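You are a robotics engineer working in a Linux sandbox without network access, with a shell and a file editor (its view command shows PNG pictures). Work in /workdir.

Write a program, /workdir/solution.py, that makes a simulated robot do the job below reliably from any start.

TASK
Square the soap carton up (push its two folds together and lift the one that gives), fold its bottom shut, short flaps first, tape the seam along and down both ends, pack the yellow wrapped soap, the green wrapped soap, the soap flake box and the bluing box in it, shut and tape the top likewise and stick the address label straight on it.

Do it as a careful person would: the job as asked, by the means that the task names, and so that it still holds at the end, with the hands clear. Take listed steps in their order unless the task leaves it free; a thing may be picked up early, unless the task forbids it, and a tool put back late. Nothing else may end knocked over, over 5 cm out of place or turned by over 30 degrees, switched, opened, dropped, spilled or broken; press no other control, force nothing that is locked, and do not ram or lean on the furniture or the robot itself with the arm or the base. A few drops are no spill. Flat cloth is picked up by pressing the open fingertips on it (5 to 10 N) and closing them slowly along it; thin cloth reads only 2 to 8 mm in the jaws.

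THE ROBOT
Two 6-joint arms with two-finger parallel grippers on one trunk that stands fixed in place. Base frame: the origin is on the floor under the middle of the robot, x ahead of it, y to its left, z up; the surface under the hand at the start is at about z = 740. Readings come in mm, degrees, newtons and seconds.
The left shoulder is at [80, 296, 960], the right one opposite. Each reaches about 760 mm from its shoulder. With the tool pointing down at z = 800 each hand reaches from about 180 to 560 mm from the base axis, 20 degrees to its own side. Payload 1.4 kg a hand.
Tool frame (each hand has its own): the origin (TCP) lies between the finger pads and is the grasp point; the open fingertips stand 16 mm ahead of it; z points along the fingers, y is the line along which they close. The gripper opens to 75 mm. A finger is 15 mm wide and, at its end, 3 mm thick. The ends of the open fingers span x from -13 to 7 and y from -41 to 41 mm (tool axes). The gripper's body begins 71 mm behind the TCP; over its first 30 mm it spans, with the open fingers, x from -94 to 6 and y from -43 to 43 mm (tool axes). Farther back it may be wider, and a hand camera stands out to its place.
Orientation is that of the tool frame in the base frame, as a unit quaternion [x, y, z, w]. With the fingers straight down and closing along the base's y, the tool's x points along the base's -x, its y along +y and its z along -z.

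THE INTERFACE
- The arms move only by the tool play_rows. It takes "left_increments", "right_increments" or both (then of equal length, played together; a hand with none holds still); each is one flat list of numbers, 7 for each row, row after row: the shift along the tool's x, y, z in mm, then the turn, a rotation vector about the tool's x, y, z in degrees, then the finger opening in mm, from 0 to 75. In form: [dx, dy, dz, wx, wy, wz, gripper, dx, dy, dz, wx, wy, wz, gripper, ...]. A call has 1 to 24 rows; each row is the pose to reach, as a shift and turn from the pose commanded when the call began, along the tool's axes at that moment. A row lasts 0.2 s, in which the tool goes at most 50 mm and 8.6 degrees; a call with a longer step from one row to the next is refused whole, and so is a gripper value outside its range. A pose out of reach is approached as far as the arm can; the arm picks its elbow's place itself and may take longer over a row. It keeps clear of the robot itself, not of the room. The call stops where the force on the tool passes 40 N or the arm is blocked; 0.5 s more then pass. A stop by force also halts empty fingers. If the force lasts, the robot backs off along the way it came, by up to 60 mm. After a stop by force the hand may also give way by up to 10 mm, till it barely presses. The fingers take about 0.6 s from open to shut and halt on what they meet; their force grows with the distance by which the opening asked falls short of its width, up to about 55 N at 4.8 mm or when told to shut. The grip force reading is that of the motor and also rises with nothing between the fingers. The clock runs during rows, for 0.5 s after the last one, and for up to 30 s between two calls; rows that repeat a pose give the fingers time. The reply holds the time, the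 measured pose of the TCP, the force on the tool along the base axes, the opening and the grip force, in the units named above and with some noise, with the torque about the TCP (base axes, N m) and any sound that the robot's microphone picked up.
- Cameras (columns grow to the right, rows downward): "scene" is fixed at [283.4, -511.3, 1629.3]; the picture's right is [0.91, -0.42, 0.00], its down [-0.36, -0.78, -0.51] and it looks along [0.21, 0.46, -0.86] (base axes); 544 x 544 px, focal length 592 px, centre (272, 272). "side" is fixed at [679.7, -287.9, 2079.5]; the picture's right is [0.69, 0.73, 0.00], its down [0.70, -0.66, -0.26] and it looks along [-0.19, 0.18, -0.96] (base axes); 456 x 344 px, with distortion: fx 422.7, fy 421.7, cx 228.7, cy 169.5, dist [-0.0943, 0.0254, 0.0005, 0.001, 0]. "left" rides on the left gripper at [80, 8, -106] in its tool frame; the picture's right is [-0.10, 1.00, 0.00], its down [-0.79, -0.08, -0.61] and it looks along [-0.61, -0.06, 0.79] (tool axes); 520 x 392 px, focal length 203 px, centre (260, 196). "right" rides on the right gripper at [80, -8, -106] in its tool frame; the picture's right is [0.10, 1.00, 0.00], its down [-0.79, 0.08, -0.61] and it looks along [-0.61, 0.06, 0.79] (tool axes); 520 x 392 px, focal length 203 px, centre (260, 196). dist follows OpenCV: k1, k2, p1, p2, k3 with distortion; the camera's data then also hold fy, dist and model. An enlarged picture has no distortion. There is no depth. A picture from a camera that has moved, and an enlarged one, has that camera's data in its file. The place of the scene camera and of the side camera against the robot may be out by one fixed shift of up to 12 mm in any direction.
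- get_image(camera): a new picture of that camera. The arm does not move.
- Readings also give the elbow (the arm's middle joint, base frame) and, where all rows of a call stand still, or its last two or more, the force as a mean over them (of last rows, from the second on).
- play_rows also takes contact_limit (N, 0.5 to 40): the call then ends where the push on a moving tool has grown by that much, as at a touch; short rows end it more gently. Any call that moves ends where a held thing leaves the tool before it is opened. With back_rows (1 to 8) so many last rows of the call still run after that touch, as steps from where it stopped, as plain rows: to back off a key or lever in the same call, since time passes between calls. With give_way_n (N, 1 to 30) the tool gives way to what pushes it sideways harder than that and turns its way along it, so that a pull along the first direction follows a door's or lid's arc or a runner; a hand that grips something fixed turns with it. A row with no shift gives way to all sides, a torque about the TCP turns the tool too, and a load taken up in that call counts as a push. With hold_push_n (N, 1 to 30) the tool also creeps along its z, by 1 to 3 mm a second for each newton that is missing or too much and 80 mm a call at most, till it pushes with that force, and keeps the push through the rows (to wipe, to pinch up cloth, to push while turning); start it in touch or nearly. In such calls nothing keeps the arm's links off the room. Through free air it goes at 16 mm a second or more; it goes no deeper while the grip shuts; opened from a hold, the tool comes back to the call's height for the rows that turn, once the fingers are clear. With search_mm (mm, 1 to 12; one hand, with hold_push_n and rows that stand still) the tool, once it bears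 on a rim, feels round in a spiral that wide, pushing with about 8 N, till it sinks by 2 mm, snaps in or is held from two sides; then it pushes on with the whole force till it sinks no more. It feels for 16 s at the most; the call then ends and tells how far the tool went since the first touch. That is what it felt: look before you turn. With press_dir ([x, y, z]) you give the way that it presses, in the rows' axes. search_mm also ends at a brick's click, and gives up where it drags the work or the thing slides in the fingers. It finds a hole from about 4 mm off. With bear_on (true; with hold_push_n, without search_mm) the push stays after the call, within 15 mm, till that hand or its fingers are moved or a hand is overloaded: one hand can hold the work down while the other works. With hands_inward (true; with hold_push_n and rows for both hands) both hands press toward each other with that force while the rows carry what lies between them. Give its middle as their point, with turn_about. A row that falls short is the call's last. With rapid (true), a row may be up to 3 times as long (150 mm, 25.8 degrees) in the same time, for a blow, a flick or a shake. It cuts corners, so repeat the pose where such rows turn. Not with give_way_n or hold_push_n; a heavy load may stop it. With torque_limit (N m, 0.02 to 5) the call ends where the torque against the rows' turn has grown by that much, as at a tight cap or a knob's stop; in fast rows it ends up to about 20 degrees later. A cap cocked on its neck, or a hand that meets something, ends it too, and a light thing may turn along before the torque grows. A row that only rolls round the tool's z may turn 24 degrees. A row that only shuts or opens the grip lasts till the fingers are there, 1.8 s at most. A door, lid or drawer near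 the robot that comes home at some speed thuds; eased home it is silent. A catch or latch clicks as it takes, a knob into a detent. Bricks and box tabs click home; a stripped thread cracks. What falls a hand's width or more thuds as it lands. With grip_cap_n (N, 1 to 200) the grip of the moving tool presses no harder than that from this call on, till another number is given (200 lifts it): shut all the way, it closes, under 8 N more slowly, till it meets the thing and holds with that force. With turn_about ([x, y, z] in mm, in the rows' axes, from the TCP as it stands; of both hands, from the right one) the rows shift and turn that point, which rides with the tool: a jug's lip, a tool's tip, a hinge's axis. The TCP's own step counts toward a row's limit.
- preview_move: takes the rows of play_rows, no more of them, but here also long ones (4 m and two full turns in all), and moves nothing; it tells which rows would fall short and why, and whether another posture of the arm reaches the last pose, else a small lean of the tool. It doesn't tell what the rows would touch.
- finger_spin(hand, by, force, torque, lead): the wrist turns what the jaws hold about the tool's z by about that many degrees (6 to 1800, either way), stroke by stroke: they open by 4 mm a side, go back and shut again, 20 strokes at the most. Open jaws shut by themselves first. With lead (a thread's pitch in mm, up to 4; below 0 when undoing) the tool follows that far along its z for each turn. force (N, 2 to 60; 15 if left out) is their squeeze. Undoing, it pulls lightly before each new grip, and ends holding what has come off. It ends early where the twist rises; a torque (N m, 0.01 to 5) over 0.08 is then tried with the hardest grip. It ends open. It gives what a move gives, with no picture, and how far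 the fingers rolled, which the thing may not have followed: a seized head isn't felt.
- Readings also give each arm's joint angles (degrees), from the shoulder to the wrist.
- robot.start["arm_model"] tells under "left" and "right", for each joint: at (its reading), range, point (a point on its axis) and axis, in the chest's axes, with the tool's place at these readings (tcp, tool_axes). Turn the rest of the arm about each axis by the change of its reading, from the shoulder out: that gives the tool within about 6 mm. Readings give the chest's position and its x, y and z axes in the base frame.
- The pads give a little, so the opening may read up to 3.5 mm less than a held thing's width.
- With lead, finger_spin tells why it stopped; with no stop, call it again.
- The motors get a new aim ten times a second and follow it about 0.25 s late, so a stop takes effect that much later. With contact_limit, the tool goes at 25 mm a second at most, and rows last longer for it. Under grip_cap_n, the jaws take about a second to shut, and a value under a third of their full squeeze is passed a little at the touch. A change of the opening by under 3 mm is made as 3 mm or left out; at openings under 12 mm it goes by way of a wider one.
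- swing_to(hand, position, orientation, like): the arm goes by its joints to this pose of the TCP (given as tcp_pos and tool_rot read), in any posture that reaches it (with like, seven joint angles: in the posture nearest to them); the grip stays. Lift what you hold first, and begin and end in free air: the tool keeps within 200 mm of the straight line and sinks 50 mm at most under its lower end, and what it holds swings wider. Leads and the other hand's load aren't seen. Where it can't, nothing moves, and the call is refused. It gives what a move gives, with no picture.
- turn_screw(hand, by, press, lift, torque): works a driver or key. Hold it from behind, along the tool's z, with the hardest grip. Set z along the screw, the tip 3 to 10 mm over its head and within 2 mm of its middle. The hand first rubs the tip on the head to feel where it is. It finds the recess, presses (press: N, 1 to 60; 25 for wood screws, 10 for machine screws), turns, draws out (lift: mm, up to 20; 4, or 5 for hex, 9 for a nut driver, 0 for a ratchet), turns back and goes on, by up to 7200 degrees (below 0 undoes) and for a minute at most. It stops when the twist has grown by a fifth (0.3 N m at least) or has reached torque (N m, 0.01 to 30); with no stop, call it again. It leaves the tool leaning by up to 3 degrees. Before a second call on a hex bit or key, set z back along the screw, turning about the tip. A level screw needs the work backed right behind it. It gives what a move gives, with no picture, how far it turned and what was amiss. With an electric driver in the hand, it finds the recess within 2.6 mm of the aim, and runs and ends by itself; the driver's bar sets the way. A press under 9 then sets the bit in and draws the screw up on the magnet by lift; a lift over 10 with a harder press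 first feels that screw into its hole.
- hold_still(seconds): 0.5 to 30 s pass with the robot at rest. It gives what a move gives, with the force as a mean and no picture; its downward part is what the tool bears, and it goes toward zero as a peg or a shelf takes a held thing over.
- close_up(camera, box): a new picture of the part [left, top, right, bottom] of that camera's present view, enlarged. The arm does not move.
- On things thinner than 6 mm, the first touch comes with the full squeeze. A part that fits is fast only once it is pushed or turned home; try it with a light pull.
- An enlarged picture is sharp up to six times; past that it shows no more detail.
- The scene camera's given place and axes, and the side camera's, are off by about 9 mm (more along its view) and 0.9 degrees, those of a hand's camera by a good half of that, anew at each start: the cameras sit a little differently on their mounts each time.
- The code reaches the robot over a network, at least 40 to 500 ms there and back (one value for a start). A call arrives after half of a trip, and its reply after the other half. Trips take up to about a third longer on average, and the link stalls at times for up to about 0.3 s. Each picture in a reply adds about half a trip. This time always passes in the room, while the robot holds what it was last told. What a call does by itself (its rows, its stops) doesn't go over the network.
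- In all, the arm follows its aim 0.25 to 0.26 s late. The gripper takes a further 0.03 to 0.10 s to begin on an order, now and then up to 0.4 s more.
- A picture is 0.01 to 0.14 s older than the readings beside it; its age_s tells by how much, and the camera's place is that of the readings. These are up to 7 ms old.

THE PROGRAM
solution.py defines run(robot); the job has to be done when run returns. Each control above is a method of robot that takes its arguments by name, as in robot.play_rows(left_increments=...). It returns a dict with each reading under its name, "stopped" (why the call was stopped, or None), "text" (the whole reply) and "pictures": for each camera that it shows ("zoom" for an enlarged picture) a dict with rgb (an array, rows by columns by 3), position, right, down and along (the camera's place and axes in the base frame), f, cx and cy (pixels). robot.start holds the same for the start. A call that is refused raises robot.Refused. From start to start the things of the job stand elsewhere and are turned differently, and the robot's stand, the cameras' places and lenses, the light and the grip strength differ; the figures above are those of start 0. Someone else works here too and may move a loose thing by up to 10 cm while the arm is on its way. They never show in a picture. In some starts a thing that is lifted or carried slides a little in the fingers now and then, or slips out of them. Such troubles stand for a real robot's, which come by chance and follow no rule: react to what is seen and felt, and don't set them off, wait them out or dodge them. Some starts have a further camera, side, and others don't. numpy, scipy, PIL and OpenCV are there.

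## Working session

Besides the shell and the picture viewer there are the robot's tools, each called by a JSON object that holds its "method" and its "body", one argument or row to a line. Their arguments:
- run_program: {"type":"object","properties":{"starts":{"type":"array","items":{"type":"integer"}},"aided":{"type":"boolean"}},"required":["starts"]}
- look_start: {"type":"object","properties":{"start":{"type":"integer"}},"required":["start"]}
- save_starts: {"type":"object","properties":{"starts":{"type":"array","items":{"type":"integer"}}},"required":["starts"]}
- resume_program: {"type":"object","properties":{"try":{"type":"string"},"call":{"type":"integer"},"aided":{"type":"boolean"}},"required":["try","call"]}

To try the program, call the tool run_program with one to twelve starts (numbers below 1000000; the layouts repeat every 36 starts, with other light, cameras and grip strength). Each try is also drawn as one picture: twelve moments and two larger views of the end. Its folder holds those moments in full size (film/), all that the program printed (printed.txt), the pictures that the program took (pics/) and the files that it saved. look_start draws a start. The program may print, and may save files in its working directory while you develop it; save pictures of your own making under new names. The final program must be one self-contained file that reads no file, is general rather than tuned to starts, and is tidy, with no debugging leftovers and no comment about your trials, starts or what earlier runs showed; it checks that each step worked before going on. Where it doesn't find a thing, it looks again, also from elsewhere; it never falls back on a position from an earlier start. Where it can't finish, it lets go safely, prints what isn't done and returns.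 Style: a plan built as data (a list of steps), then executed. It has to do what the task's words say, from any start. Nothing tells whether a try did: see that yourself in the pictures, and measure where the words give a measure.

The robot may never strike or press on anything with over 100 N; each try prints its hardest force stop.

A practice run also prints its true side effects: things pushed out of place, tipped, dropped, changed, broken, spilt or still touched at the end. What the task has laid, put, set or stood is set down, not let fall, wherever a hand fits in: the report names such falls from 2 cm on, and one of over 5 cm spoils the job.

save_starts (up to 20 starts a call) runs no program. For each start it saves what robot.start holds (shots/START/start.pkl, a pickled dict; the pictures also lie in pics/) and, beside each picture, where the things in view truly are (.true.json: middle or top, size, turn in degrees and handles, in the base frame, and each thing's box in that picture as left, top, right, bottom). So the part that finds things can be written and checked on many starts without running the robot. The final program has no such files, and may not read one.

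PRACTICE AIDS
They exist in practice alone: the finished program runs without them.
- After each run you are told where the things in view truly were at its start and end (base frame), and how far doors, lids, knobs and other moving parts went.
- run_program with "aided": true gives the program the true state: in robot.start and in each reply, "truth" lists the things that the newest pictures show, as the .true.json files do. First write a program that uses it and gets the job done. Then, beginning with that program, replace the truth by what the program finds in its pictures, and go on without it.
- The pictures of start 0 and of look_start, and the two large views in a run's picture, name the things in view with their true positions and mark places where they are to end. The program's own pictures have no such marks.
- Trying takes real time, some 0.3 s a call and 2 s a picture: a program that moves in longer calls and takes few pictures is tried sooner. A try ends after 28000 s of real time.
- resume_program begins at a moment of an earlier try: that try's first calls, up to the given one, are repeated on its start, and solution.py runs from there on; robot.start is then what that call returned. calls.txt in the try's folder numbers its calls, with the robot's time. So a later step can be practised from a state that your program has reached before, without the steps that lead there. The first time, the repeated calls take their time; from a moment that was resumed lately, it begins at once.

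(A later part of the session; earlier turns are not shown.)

{"method": "run_program", "body": {
  "starts": [86,107,112,101],
  "aided": true
}}

```text
start 86: the program ran to its end; ended at 814 s after 249 calls; force stops 2, the hardest at 40 N; side effects: none; picture: runs/072_start86/film.png
truly, at the start (base frame, mm): soap carton middle [516.0, -165.0, 742.0], turned -93.0 degrees; wrapped soap middle [467.0, 205.0, 759.0], turned -17.0 degrees; soap carton inside top [471.0, -163.0, 828.0], turned -93.0 degrees; wrapped soap middle [640.0, 212.0, 759.0], turned -157.0 degrees; soap flake box middle [739.0, -33.0, 759.0], turned 100.0 degrees; bluing box middle [615.0, 119.0, 756.0], turned -99.0 degrees; address label middle [695.0, 95.0, 815.0], turned -90.0 degrees; soap carton left bottom flap middle [427.0, -126.0, 749.0], turned to 0.0 degrees (shut 90.0, open 0.0); soap carton front bottom flap middle [422.0, -161.0, 742.0], turned to 0.0 degrees (shut 90.0, open 0.0); soap carton left wall middle [517.0, -130.0, 749.0], turned to 2.0 degrees (shut 90.0, open 0.0); soap carton back bottom flap middle [414.0, -330.0, 752.0], turned to 0.0 degrees (shut 90.0, open 0.0); soap carton right bottom flap middle [416.0, -366.0, 745.0], turned to -0.0 degrees (shut 90.0, open 0.0); soap carton back wall middle [508.0, -335.0, 752.0], turned to 178.0 degrees (shut 90.0, open 0.0); soap carton left top flap middle [607.0, -134.0, 749.0], turned to 0.0 degrees (shut 90.0, open 0.0); soap carton front top flap middle [609.0, -169.0, 742.0], turned to 0.0 degrees (shut 90.0, open 0.0); soap carton right wall middle [506.0, -370.0, 745.0], turned to 2.0 degrees (shut 90.0, open 0.0)
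truly, at the end (base frame, mm): soap carton middle [343.0, -86.0, 742.0], turned -64.0 degrees; wrapped soap middle [467.0, 205.0, 759.0], turned -17.0 degrees; soap carton inside top [303.0, -105.0, 828.0], turned -64.0 degrees; wrapped soap middle [640.0, 212.0, 759.0], turned -157.0 degrees; soap flake box middle [582.0, 113.0, 759.0], turned 161.0 degrees; bluing box middle [378.0, 263.0, 756.0], turned -99.0 degrees; address label middle [695.0, 95.0, 815.0], turned -90.0 degrees; soap carton back bottom flap middle [334.0, -279.0, 752.0], turned to -0.2 degrees (shut 90.0, open 0.0); soap carton right bottom flap middle [353.0, -309.0, 745.0], turned to 0.3 degrees (shut 90.0, open 0.0); soap carton back wall middle [418.0, -238.0, 752.0], turned to 178.0 degrees (shut 90.0, open 0.0); soap carton front bottom flap middle [259.0, -127.0, 741.0], turned to -1.0 degrees (shut 90.0, open 0.0); soap carton left bottom flap middle [247.0, -94.0, 748.0], turned to 0.3 degrees (shut 90.0, open 0.0); soap carton back top flap middle [502.0, -197.0, 752.0], turned to -0.1 degrees (shut 90.0, open 0.0); soap carton left top flap middle [409.0, -15.0, 749.0], turned to -0.7 degrees (shut 90.0, open 0.0); soap carton left wall middle [328.0, -54.0, 749.0], turned to 2.0 degrees (shut 90.0, open 0.0); soap carton front top flap middle [428.0, -44.0, 742.0], turned to 0.8 degrees (shut 90.0, open 0.0)
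truly, parts that move: soap carton left bottom flap turns from 90 (shut) to 0 (open) degrees: 0 at the start, 0 to 0.3 on the way, 0.3 at the end; soap carton front bottom flap turns from 90 (shut) to 0 (open) degrees: 0 at the start, -1 to 0.1 on the way, -1 at the end; soap carton left wall turns from 90 (shut) to 0 (open) degrees: 2 at the start, 2 to 2.3 on the way, 2 at the end; soap carton back bottom flap turns from 90 (shut) to 0 (open) degrees: 0 at the start, -0.9 to 0 on the way, -0.2 at the end; soap carton right bottom flap turns from 90 (shut) to 0 (open) degrees: -0 at the start, -0 to 1 on the way, 0.3 at the end; soap carton back wall turns from 90 (shut) to 0 (open) degrees: 178 at the start, 177.7 to 178 on the way, 178 at the end; soap carton left top flap turns from 90 (shut) to 0 (open) degrees: 0 at the start, -0.7 to 0.4 on the way, -0.7 at the end; soap carton front top flap turns from 90 (shut) to 0 (open) degrees: 0 at the start, 0 to 0.8 on the way, 0.8 at the end
bring the goods within reach: stopped: stopped in row 10 (right hand): the force on the tool passed its limit at 40 N (the readings are from after the stop); the commanded pose is now the measured one
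bring the goods within reach: stopped: stopped in row 9 (right hand): the force on the tool passed its limit at 40 N (the readings are from after the stop); the commanded pose is now the measured one
square the carton up: the carton is not to be seen as it should stand
look again: the carton is not to be seen as it should stand
square the carton up: the carton is not to be seen as it should stand
look again: the carton is not to be seen as it should stand
square the carton up: the carton is not to be seen as it should stand
look again: the carton is not to be seen as it should stand
dev: stopped

start 107: the program ran to its end; ended at 1264 s after 720 calls; force stops 0; side effects: none; picture: runs/072_start107/film.png
truly, at the start (base frame, mm): soap carton middle [433.0, -142.0, 742.0], turned -95.0 degrees; wrapped soap middle [564.0, 37.0, 759.0], turned -137.0 degrees; soap carton inside top [389.0, -138.0, 828.0], turned -95.0 degrees; wrapped soap middle [468.0, 100.0, 759.0], turned -83.0 degrees; soap flake box middle [563.0, 216.0, 759.0], turned 166.0 degrees; bluing box middle [702.0, -70.0, 756.0], turned -27.0 degrees; address label middle [677.0, 132.0, 815.0], turned -85.0 degrees; soap carton front bottom flap middle [340.0, -134.0, 742.0], turned to 0.0 degrees (shut 90.0, open 0.0); soap carton left bottom flap middle [347.0, -99.0, 749.0], turned to 0.0 degrees (shut 90.0, open 0.0); soap carton left wall middle [436.0, -107.0, 749.0], turned to 2.0 degrees (shut 90.0, open 0.0); soap carton back bottom flap middle [324.0, -303.0, 752.0], turned to 0.0 degrees (shut 90.0, open 0.0); soap carton back wall middle [418.0, -312.0, 752.0], turned to 178.0 degrees (shut 90.0, open 0.0); soap carton front top flap middle [527.0, -151.0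, 742.0], turned to 0.0 degrees (shut 90.0, open 0.0); soap carton left top flap middle [526.0, -116.0, 749.0], turned to 0.0 degrees (shut 90.0, open 0.0); soap carton back top flap middle [511.0, -320.0, 752.0], turned to 0.0 degrees (shut 90.0, open 0.0)
truly, at the end (base frame, mm): soap carton middle [497.0, -143.0, 792.0], turned -50.0 degrees; wrapped soap middle [466.0, -185.0, 765.0], turned 130.0 degrees; soap carton inside top [430.0, -198.0, 748.0], turned -50.0 degrees; wrapped soap middle [412.0, -232.0, 765.0], turned 129.0 degrees; soap flake box middle [468.0, -180.0, 803.0], turned -52.0 degrees; bluing box middle [412.0, -228.0, 800.0], turned 129.0 degrees; address label middle [396.0, -221.0, 845.0], turned -141.0 degrees; soap carton back wall middle [362.0, -253.0, 792.0], turned to 89.5 degrees (shut 90.0, open 0.0); soap carton back top flap middle [395.0, -225.0, 843.0], turned to 90.2 degrees (shut 90.0, open 0.0); soap carton right top flap middle [480.0, -258.0, 839.0], turned to 89.9 degrees (shut 90.0, open 0.0); soap carton left top flap middle [377.0, -136.0, 825.0], turned to 108.8 degrees (shut 90.0, open 0.0); soap carton back bottom flap middle [395.0, -225.0, 742.0], turned to 90.0 degrees (shut 90.0, open 0.0); soap carton front top flap middle [463.0, -170.0, 843.0], turned to 90.2 degrees (shut 90.0, open 0.0); soap carton right wall middle [507.0, -291.0, 792.0], turned to 90.5 degrees (shut 90.0, open 0.0); soap carton left wall middle [351.0, -104.0, 792.0], turned to 90.5 degrees (shut 90.0, open 0.0); soap carton left bottom flap middle [378.0, -137.0, 751.0], turned to 97.6 degrees (shut 90.0, open 0.0)
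truly, parts that move: soap carton front bottom flap turns from 90 (shut) to 0 (open) degrees: 0 at the start, 0 to 90.9 on the way, 90 at the end; soap carton left bottom flap turns from 90 (shut) to 0 (open) degrees: 0 at the start, 0 to 172 on the way, 97.6 at the end; soap carton left wall turns from 90 (shut) to 0 (open) degrees: 2 at the start, 2 to 135 on the way, 90.5 at the end; soap carton back bottom flap turns from 90 (shut) to 0 (open) degrees: 0 at the start, -0.8 to 90.8 on the way, 90 at the end; soap carton back wall turns from 90 (shut) to 0 (open) degrees: 178 at the start, 45 to 178 on the way, 89.5 at the end; soap carton front top flap turns from 90 (shut) to 0 (open) degrees: 0 at the start, -1.5 to 90.3 on the way, 90.2 at the end; soap carton left top flap turns from 90 (shut) to 0 (open) degrees: 0 at the start, 0 to 172 on the way, 108.8 at the end; soap carton back top flap turns from 90 (shut) to 0 (open) degrees: 0 at the start, -1.7 to 90.3 on the way, 90.2 at the end
fold the top's near long flap: the fingers missed the near flap
fold the top's near long flap: the fingers missed the near flap
The carton is packed, taped and labelled.

start 112: the program ran to its end; ended at 1260 s after 645 calls; force stops 0; side effects: none; picture: runs/072_start112/film.png
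truly, at the start (base frame, mm): soap carton middle [467.0, -282.0, 742.0], turned -104.0 degrees; wrapped soap middle [413.0, 116.0, 759.0], turned -110.0 degrees; soap carton inside top [424.0, -271.0, 828.0], turned -104.0 degrees; wrapped soap middle [374.0, 16.0, 759.0], turned -169.0 degrees; soap flake box middle [605.0, -86.0, 759.0], turned -107.0 degrees; bluing box middle [490.0, -41.0, 756.0], turned -126.0 degrees; address label middle [560.0, 103.0, 815.0], turned -59.0 degrees; soap carton front bottom flap middle [376.0, -259.0, 742.0], turned to 0.0 degrees (shut 90.0, open 0.0); soap carton left bottom flap middle [389.0, -226.0, 749.0], turned to 0.0 degrees (shut 90.0, open 0.0); soap carton back bottom flap middle [334.0, -424.0, 752.0], turned to 0.0 degrees (shut 90.0, open 0.0); soap carton left wall middle [476.0, -248.0, 749.0], turned to 2.0 degrees (shut 90.0, open 0.0); soap carton right bottom flap middle [329.0, -459.0, 745.0], turned to -0.0 degrees (shut 90.0, open 0.0); soap carton back wall middle [425.0, -447.0, 752.0], turned to 178.0 degrees (shut 90.0, open 0.0); soap carton right wall middle [416.0, -481.0, 745.0], turned to 2.0 degrees (shut 90.0, open 0.0); soap carton left top flap middle [563.0, -271.0, 749.0], turned to 0.0 degrees (shut 90.0, open 0.0); soap carton front top flap middle [558.0, -306.0, 742.0], turned to 0.0 degrees (shut 90.0, open 0.0)
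truly, at the end (base frame, mm): soap carton middle [495.0, -156.0, 792.0], turned -52.0 degrees; wrapped soap middle [463.0, -197.0, 765.0], turned 129.0 degrees; soap carton inside top [427.0, -210.0, 748.0], turned -52.0 degrees; wrapped soap middle [407.0, -242.0, 765.0], turned -53.0 degrees; soap flake box middle [465.0, -198.0, 810.0], turned -58.0 degrees; bluing box middle [407.0, -238.0, 800.0], turned -54.0 degrees; address label middle [393.0, -235.0, 845.0], turned -142.0 degrees; soap carton back wall middle [357.0, -261.0, 792.0], turned to 89.1 degrees (shut 90.0, open 0.0); soap carton back top flap middle [391.0, -235.0, 843.0], turned to 90.1 degrees (shut 90.0, open 0.0); soap carton right top flap middle [475.0, -270.0, 839.0], turned to 89.9 degrees (shut 90.0, open 0.0); soap carton left top flap middle [376.0, -146.0, 828.0], turned to 105.0 degrees (shut 90.0, open 0.0); soap carton back bottom flap middle [391.0, -235.0, 742.0], turned to 90.0 degrees (shut 90.0, open 0.0); soap carton front top flap middle [461.0, -183.0, 843.0], turned to 90.1 degrees (shut 90.0, open 0.0); soap carton right wall middle [501.0, -305.0, 792.0], turned to 90.9 degrees (shut 90.0, open 0.0); soap carton left wall middle [351.0, -113.0, 792.0], turned to 90.9 degrees (shut 90.0, open 0.0); soap carton left bottom flap middle [377.0, -147.0, 752.0], turned to 98.0 degrees (shut 90.0, open 0.0)
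truly, parts that move: soap carton front bottom flap turns from 90 (shut) to 0 (open) degrees: 0 at the start, 0 to 90.8 on the way, 90 at the end; soap carton left bottom flap turns from 90 (shut) to 0 (open) degrees: 0 at the start, 0 to 172 on the way, 98 at the end; soap carton back bottom flap turns from 90 (shut) to 0 (open) degrees: 0 at the start, -0.6 to 90.6 on the way, 90 at the end; soap carton left wall turns from 90 (shut) to 0 (open) degrees: 2 at the start, 2 to 135 on the way, 90.9 at the end; soap carton right bottom flap turns from 90 (shut) to 0 (open) degrees: -0 at the start, -0 to 172 on the way, 89.7 at the end; soap carton back wall turns from 90 (shut) to 0 (open) degrees: 178 at the start, 45 to 178 on the way, 89.1 at the end; soap carton right wall turns from 90 (shut) to 0 (open) degrees: 2 at the start, 2 to 135 on the way, 90.9 at the end; soap carton left top flap turns from 90 (shut) to 0 (open) degrees: 0 at the start, -1.4 to 172 on the way, 105 at the end
The carton is packed, taped and labelled.

start 101: the program ran to its end; ended at 1164 s after 610 calls; force stops 0; side effects: none; picture: runs/072_start101/film.png
truly, at the start (base frame, mm): soap carton middle [486.0, -268.0, 742.0], turned -113.0 degrees; wrapped soap middle [406.0, -29.0, 759.0], turned -24.0 degrees; soap carton inside top [445.0, -250.0, 828.0], turned -113.0 degrees; wrapped soap middle [288.0, -68.0, 759.0], turned -116.0 degrees; soap flake box middle [284.0, 109.0, 759.0], turned -74.0 degrees; bluing box middle [444.0, 148.0, 756.0], turned -114.0 degrees; address label middle [566.0, 1.0, 815.0], turned -73.0 degrees; soap carton front bottom flap middle [400.0, -231.0, 742.0], turned to 0.0 degrees (shut 90.0, open 0.0); soap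 carton left bottom flap middle [418.0, -200.0, 749.0], turned to 0.0 degrees (shut 90.0, open 0.0); soap carton back bottom flap middle [333.0, -387.0, 752.0], turned to 0.0 degrees (shut 90.0, open 0.0); soap carton right bottom flap middle [322.0, -420.0, 745.0], turned to -0.0 degrees (shut 90.0, open 0.0); soap carton left wall middle [500.0, -236.0, 749.0], turned to 2.0 degrees (shut 90.0, open 0.0); soap carton back wall middle [419.0, -424.0, 752.0], turned to 178.0 degrees (shut 90.0, open 0.0); soap carton right wall middle [405.0, -456.0, 745.0], turned to 2.0 degrees (shut 90.0, open 0.0); soap carton front top flap middle [572.0, -305.0, 742.0], turned to 0.0 degrees (shut 90.0, open 0.0); soap carton left top flap middle [583.0, -271.0, 749.0], turned to 0.0 degrees (shut 90.0, open 0.0)
truly, at the end (base frame, mm): soap carton middle [483.0, -135.0, 792.0], turned -54.0 degrees; wrapped soap middle [453.0, -181.0, 765.0], turned 129.0 degrees; soap carton inside top [413.0, -186.0, 748.0], turned -54.0 degrees; wrapped soap middle [397.0, -223.0, 765.0], turned 127.0 degrees; soap flake box middle [452.0, -181.0, 803.0], turned 124.0 degrees; bluing box middle [394.0, -223.0, 800.0], turned 129.0 degrees; address label middle [386.0, -224.0, 845.0], turned -142.0 degrees; soap carton back wall middle [346.0, -242.0, 792.0], turned to 91.8 degrees (shut 90.0, open 0.0); soap carton back top flap middle [381.0, -216.0, 843.0], turned to 90.2 degrees (shut 90.0, open 0.0); soap carton right top flap middle [460.0, -253.0, 839.0], turned to 89.9 degrees (shut 90.0, open 0.0); soap carton back bottom flap middle [381.0, -216.0, 742.0], turned to 90.0 degrees (shut 90.0, open 0.0); soap carton left top flap middle [368.0, -123.0, 828.0], turned to 105.0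 degrees (shut 90.0, open 0.0); soap carton right wall middle [486.0, -287.0, 792.0], turned to 88.2 degrees (shut 90.0, open 0.0); soap carton front top flap middle [448.0, -161.0, 843.0], turned to 90.2 degrees (shut 90.0, open 0.0); soap carton left wall middle [342.0, -90.0, 792.0], turned to 88.2 degrees (shut 90.0, open 0.0); soap carton left bottom flap middle [369.0, -124.0, 751.0], turned to 97.8 degrees (shut 90.0, open 0.0)
truly, parts that move: soap carton front bottom flap turns from 90 (shut) to 0 (open) degrees: 0 at the start, -0.3 to 90.6 on the way, 90 at the end; soap carton left bottom flap turns from 90 (shut) to 0 (open) degrees: 0 at the start, 0 to 172 on the way, 97.8 at the end; soap carton back bottom flap turns from 90 (shut) to 0 (open) degrees: 0 at the start, -1.5 to 90.6 on the way, 90 at the end; soap carton right bottom flap turns from 90 (shut) to 0 (open) degrees: -0 at the start, -0 to 172 on the way, 89.7 at the end; soap carton left wall turns from 90 (shut) to 0 (open) degrees: 2 at the start, 2 to 134.8 on the way, 88.2 at the end; soap carton back wall turns from 90 (shut) to 0 (open) degrees: 178 at the start, 45.2 to 178 on the way, 91.8 at the end; soap carton right wall turns from 90 (shut) to 0 (open) degrees: 2 at the start, 2 to 134.8 on the way, 88.2 at the end; soap carton front top flap turns from 90 (shut) to 0 (open) degrees: 0 at the start, -1.5 to 90.3 on the way, 90.2 at the end
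pack the yellow wrapped soap: stopped: right hand out of reach, approached as far as the arm can: row 2
The carton is packed, taped and labelled.
```

```bash
cd /workdir
W=175 dev/lg 072 86 "3 bring" | grep -v " l t=" | head -60; for s in 107 112 101; do W=130 dev/lg 072 $s "tape the bottom" | grep "^ gun \(bottom\|c0\|c1\|c2\|cut\)" | head -5 | sed 's/op .*err/err/'; done
```

```text
--- 3 bring the goods within reach
 slide bluing left [-75 0 0] [-24.4 -3.2 -61 ] 1.5 1.3
 slide bluing right [-75 0 0] [-39.3 10.4 -104.8] 1.5 1.2
 v0088_thing m=0.75 sr [612.2 102.2 756 ] moved 4 1.0 bluing box err [3.1 -2 0 ] -0.5 tilt 0
 LAG r 58 F 6.9 loosen
 on top r t=95 p [607.5 96.8 782.1] err [18.7 14.5 37.5] [4.2 -5.2 -0.3] F [2.4 2.1 6.1] op 0.0 room 16
 LAG r 56 F 5.3 loosen
 slid r t=98 p [534.3 98.3 783.9] err [33.6 15.8 42.8] [5.8 -7.3 -2.1] F [4.2 2 2.6] op 0.0 room 12
 v0100_thing m=0.80 sr [544.5 103 756 ] moved 7 0.2 bluing box err [2.3 -1.7 0 ] -0.7 tilt 0
 v0110_thing m=0.86 sl [541 103.8 756 ] moved 4 2.0 bluing box err [-1.2 -0.9 0 ] 1.3 tilt 0
 put r t=129 p [314.6 -383.1 994.4] err [-2.9 0.6 -1.9] [0.2 0.5 -0.1] F [3.6 -0.3 0.7] op 0.0 room 17
 slide soap f right [-120 0 0] [-60.9 5 -37.1] 158.9 0.5
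 v0144_thing m=0.64 sr [730.5 -51 759 ] moved 1 0.0 soap flake box err [0.7 -0.6 0 ] 0.2 tilt 0
 LAG r 62 F 7.0 loosen
 on top r t=151 p [724.5 -54.9 786.1] err [21.8 9.5 43.2] [2.7 -7.1 -0.2] F [-4.3 -2.6 4.9] op 0.0 room 14
 slid r t=155 p [584.4 -63.2 754.9] err [11.6 0.9 12.2] [1.3 -2.7 -1 ] F [2.8 0.9 0 ] op 0.0 room 56
 v0158_thing m=0.07 sr [598.8 -24.5 759 ] moved 29 9.7 soap flake box err [-128.1 25.9 0 ] -9.4 tilt 0
 searched soap flake box 0.6059573864270151
 slide soap f right [-120 0 0] [-60.8 4.4 -31 ] 157.5 0.3
 v0169_thing m=0.59 sr [727.8 -52.5 759 ] moved 1 1.5 soap flake box err [0.9 -2.1 0 ] -0.5 tilt 0
 LAG r 61 F 6.8 loosen
 on top r t=176 p [721.6 -56.9 786.2] err [21.7 8.6 42.6] [2.7 -6.9 0.1] F [-4 -1.3 5.3] op 0.0 room 16
 slid r t=180 p [579.8 -62.7 755.1] err [9.7 2.5 11.6] [1.4 -2.1 -0.8] F [3.2 1.3 -0.4] op 0.0 room 56
 v0182_thing m=0.05 sr [599.8 -30.5 759 ] moved 23 1.3 soap flake box err [-127.1 19.9 0 ] 0.8 tilt 0
 searched soap flake box 0.6485059176114399
 slide soap f right [-120 0 0] [-51.7 14.7 -83.7] 159.4 1.2
 v0194_thing m=0.20 sr [724.8 -78.8 759 ] moved 25 0.2 soap flake box err [23 23.1 0 ] -0.7 tilt 0
 searched soap flake box 0.6698706066343343
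 slide soap f left [-90.9 52.5 0 ] [-71.3 -26.7 89.3] 161.3 12.5
 slide soap f right [-90.9 52.5 0 ] [-48.4 2.6 -40.4] 161.3 0.0
 v0206_thing m=0.72 sr [702.5 -103.8 759 ] moved 1 0.0 soap flake box err [0.8 -1.9 0 ] -0.8 tilt 0
 LAG r 55 F 5.4 loosen
 on top r t=214 p [698.3 -108.7 788.9] err [21.8 6.7 34.7] [2.2 -6.3 0.2] F [1.3 -0.5 5.2] op 0.0 room 19
 slid r t=217 p [583.1 -60.5 756.6] err [8.6 -3 3.4] [0.1 -1.7 -1.1] F [4.8 0.3 -1.1] op 0.0 room 53
 v0220_thing m=0.08 sr [635.1 -45.3 759 ] moved 24 7.1 soap flake box err [-66.7 56.6 0 ] 6.3 tilt 0
 searched soap flake box 0.5966014050305875
 slide soap f right [-90.9 52.5 0 ] [-48.9 2.9 -35.3] 161.9 0.0
 v0233_thing m=0.74 sr [701.8 -103.8 759 ] moved 3 0.0 soap flake box err [0 -1.9 0 ] -0.0 tilt 0
 LAG r 54 F 4.9 loosen
 on top r t=240 p [696.2 -110 789.1] err [20.8 4.8 34.7] [2 -5.7 -0.2] F [-0.4 -1.1 4.8] op 0.0 room 19
STOP ['stops so far: 1, the hardest at 40 N', 'stopped in row 10 (right hand): the force on the tool passed its limit at 40 N (the readings are from after the stop); the comma
 LAG r 62 F 2.7 loosen
TROUBLE bring the goods within reach stopped: stopped in row 10 (right hand): the force on the tool passed its limit at 40 N (the readings are from after the stop); the comman
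 r t=243 p [630.8 -76.8 757.7] err [0 0 0] [0 0 0] F [2.5 0.8 -0.6] op 0.0 room 39
 weak 0.05
 v0253_carton m=0.31 slr [394.8 -280.7 746.5] 22.5 moved 51 21.0 wall 2 err [-2.4 -4.9 -0.5] 0.2 TRUE [397.1 -275.7 747 ] yaw 22.3 top [93 38 0] walls 2.0 {}
 slide soap f right [-155.9 90 0 ] [-46 4.3 -51 ] 66.8 1.0
 v0274_thing m=0.73 sr [701.8 -102.2 759 ] moved 2 0.7 soap flake box err [0 -0.4 0 ] 0.7 tilt 0
 LAG r 55 F 5.0 loosen
 on top r t=281 p [697.4 -107.8 789.4] err [21.5 6.4 34.9] [2 -5.9 -0.2] F [-0.1 -0.9 4.9] op 0.0 room 16
STOP ['stops so far: 2, the hardest at 40 N', 'stopped in row 9 (right hand): the force on the tool passed its limit at 40 N (the readings are from after the stop); the comman
 LAG r 138 F 1.4 loosen
TROUBLE bring the goods within reach stopped: stopped in row 9 (right hand): the force on the tool passed its limit at 40 N (the readings are from after the stop); the command
 r t=283 p [631 -80.8 757.2] err [0 0 0] [0 0 0] F [0.9 0.9 -0.6] op 0.0 room 37
 v0290_carton m=0.36 slr [396.2 -279.9 746.5] 22.2 moved 2 0.2 wall 2 err [-0.9 -4.2 -0.5] -0.0 TRUE [397.1 -275.7 747 ] yaw 22.3 top [93 38 0] walls 2.0 {}
 slide soap f left [-155.9 90 0 ] [-69.3 -27.4 93.9] 65.3 10.7
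 slide soap f right [-155.9 90 0 ] [-42.5 50.4 -78.9] 65.3 1.5
 v0307_thing m=0.69 sr [701.8 -103.8 759 ] moved 2 1.5 soap flake box err [0 -1.9 0 ] -0.8 tilt 0
 on top r t=313 p [692.9 -97.2 787.6] err [15.9 5.9 35.2] [1.8 -5.7 -0.9] F [-5.5 -2.4 5 ] op 0.0 room 15
 slid r t=318 p [540.6 -7.4 790.9] err [21.4 0 31.4] [1.8 -7 -2.8] F [3.5 1.6 3 ] op 0.0 room 25
 gun bottom t=551 [-4.2 123.7 -58.1] err [1.7 -13.1 3.1] TRUE [421 -170.4 876 ] yaw 31.6
 gun c0 t=552 [2 145.1 -67.5] err [1.5 -9.4 5.4] TRUE [421 -170.4 876 ] yaw 31.6
 gun c1 t=553 [-0 160.9 -57.3] err [2.8 -12.7 4.3] TRUE [421 -170.4 876 ] yaw 31.6
 gun c2 t=556 [0.2 162.4 -57.4] err [2.8 -13 4.1] TRUE [415.8 -156.5 889.4] yaw 30.3
 gun cut t=560 [2.6 60.1 66 ] err [2.8 -9.3 -0.5] TRUE [415.1 -160.8 879.6] yaw 29.5
 gun bottom t=600 [-7.6 119.3 -61.7] err [3.6 -12.9 3.1] TRUE [437.5 -179.8 876 ] yaw 35.4
 gun c0 t=602 [1.9 145.8 -66 ] err [3.5 -10 3.5] TRUE [436.6 -180.8 876 ] yaw 35.4
 gun c1 t=604 [2.9 162.1 -59.7] err [4.5 -12.1 2.2] TRUE [436.6 -180.8 876 ] yaw 35.4
 gun c2 t=606 [2.8 161.9 -59.8] err [4.6 -12.4 2.1] TRUE [435.4 -180.7 876 ] yaw 35.7
 gun cut t=610 [1 57.1 58.9] err [3.4 -8.6 -4.8] TRUE [435.4 -180.7 876 ] yaw 35.7
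 gun bottom t=468 [-1.3 122.5 -56.9] err [3.5 -6.4 4.1] TRUE [415.5 -175.2 876 ] yaw 35.3
 gun c0 t=469 [3.7 141.8 -63.7] err [3.5 -2.8 4.8] TRUE [415.1 -175.2 876 ] yaw 35.3
 gun c1 t=471 [2.8 156.5 -53.8] err [4.4 -7.5 5.1] TRUE [415.1 -175.2 876 ] yaw 35.3
 gun c2 t=474 [3 156.7 -53.5] err [3.7 -6.9 5.4] TRUE [412.9 -166.5 876 ] yaw 38.5
 gun cut t=478 [0.1 59.5 64 ] err [2.4 -6.8 1.6] TRUE [412.9 -166.5 876 ] yaw 38.5
```

```bash
cd /workdir; ls; wc -l src/*.py
```

```text
__pycache__
dev
last
mk
pics
runs
shots
solution.py
src
src_old
start0
   175 src/a_base.py
    68 src/b_shape.py
   238 src/c_calib.py
   165 src/d_rig.py
   183 src/e_plan.py
    52 src/f_carton.py
    20 src/g_gun.py
   166 src/h_see.py
   215 src/i_things.py
   193 src/j_job.py
   281 src/k_goods.py
   208 src/l_square.py
   137 src/m_turn.py
   187 src/n_flaps.py
   233 src/o_tape.py
   109 src/p_label.py
    92 src/y_run.py
  2722 total
```

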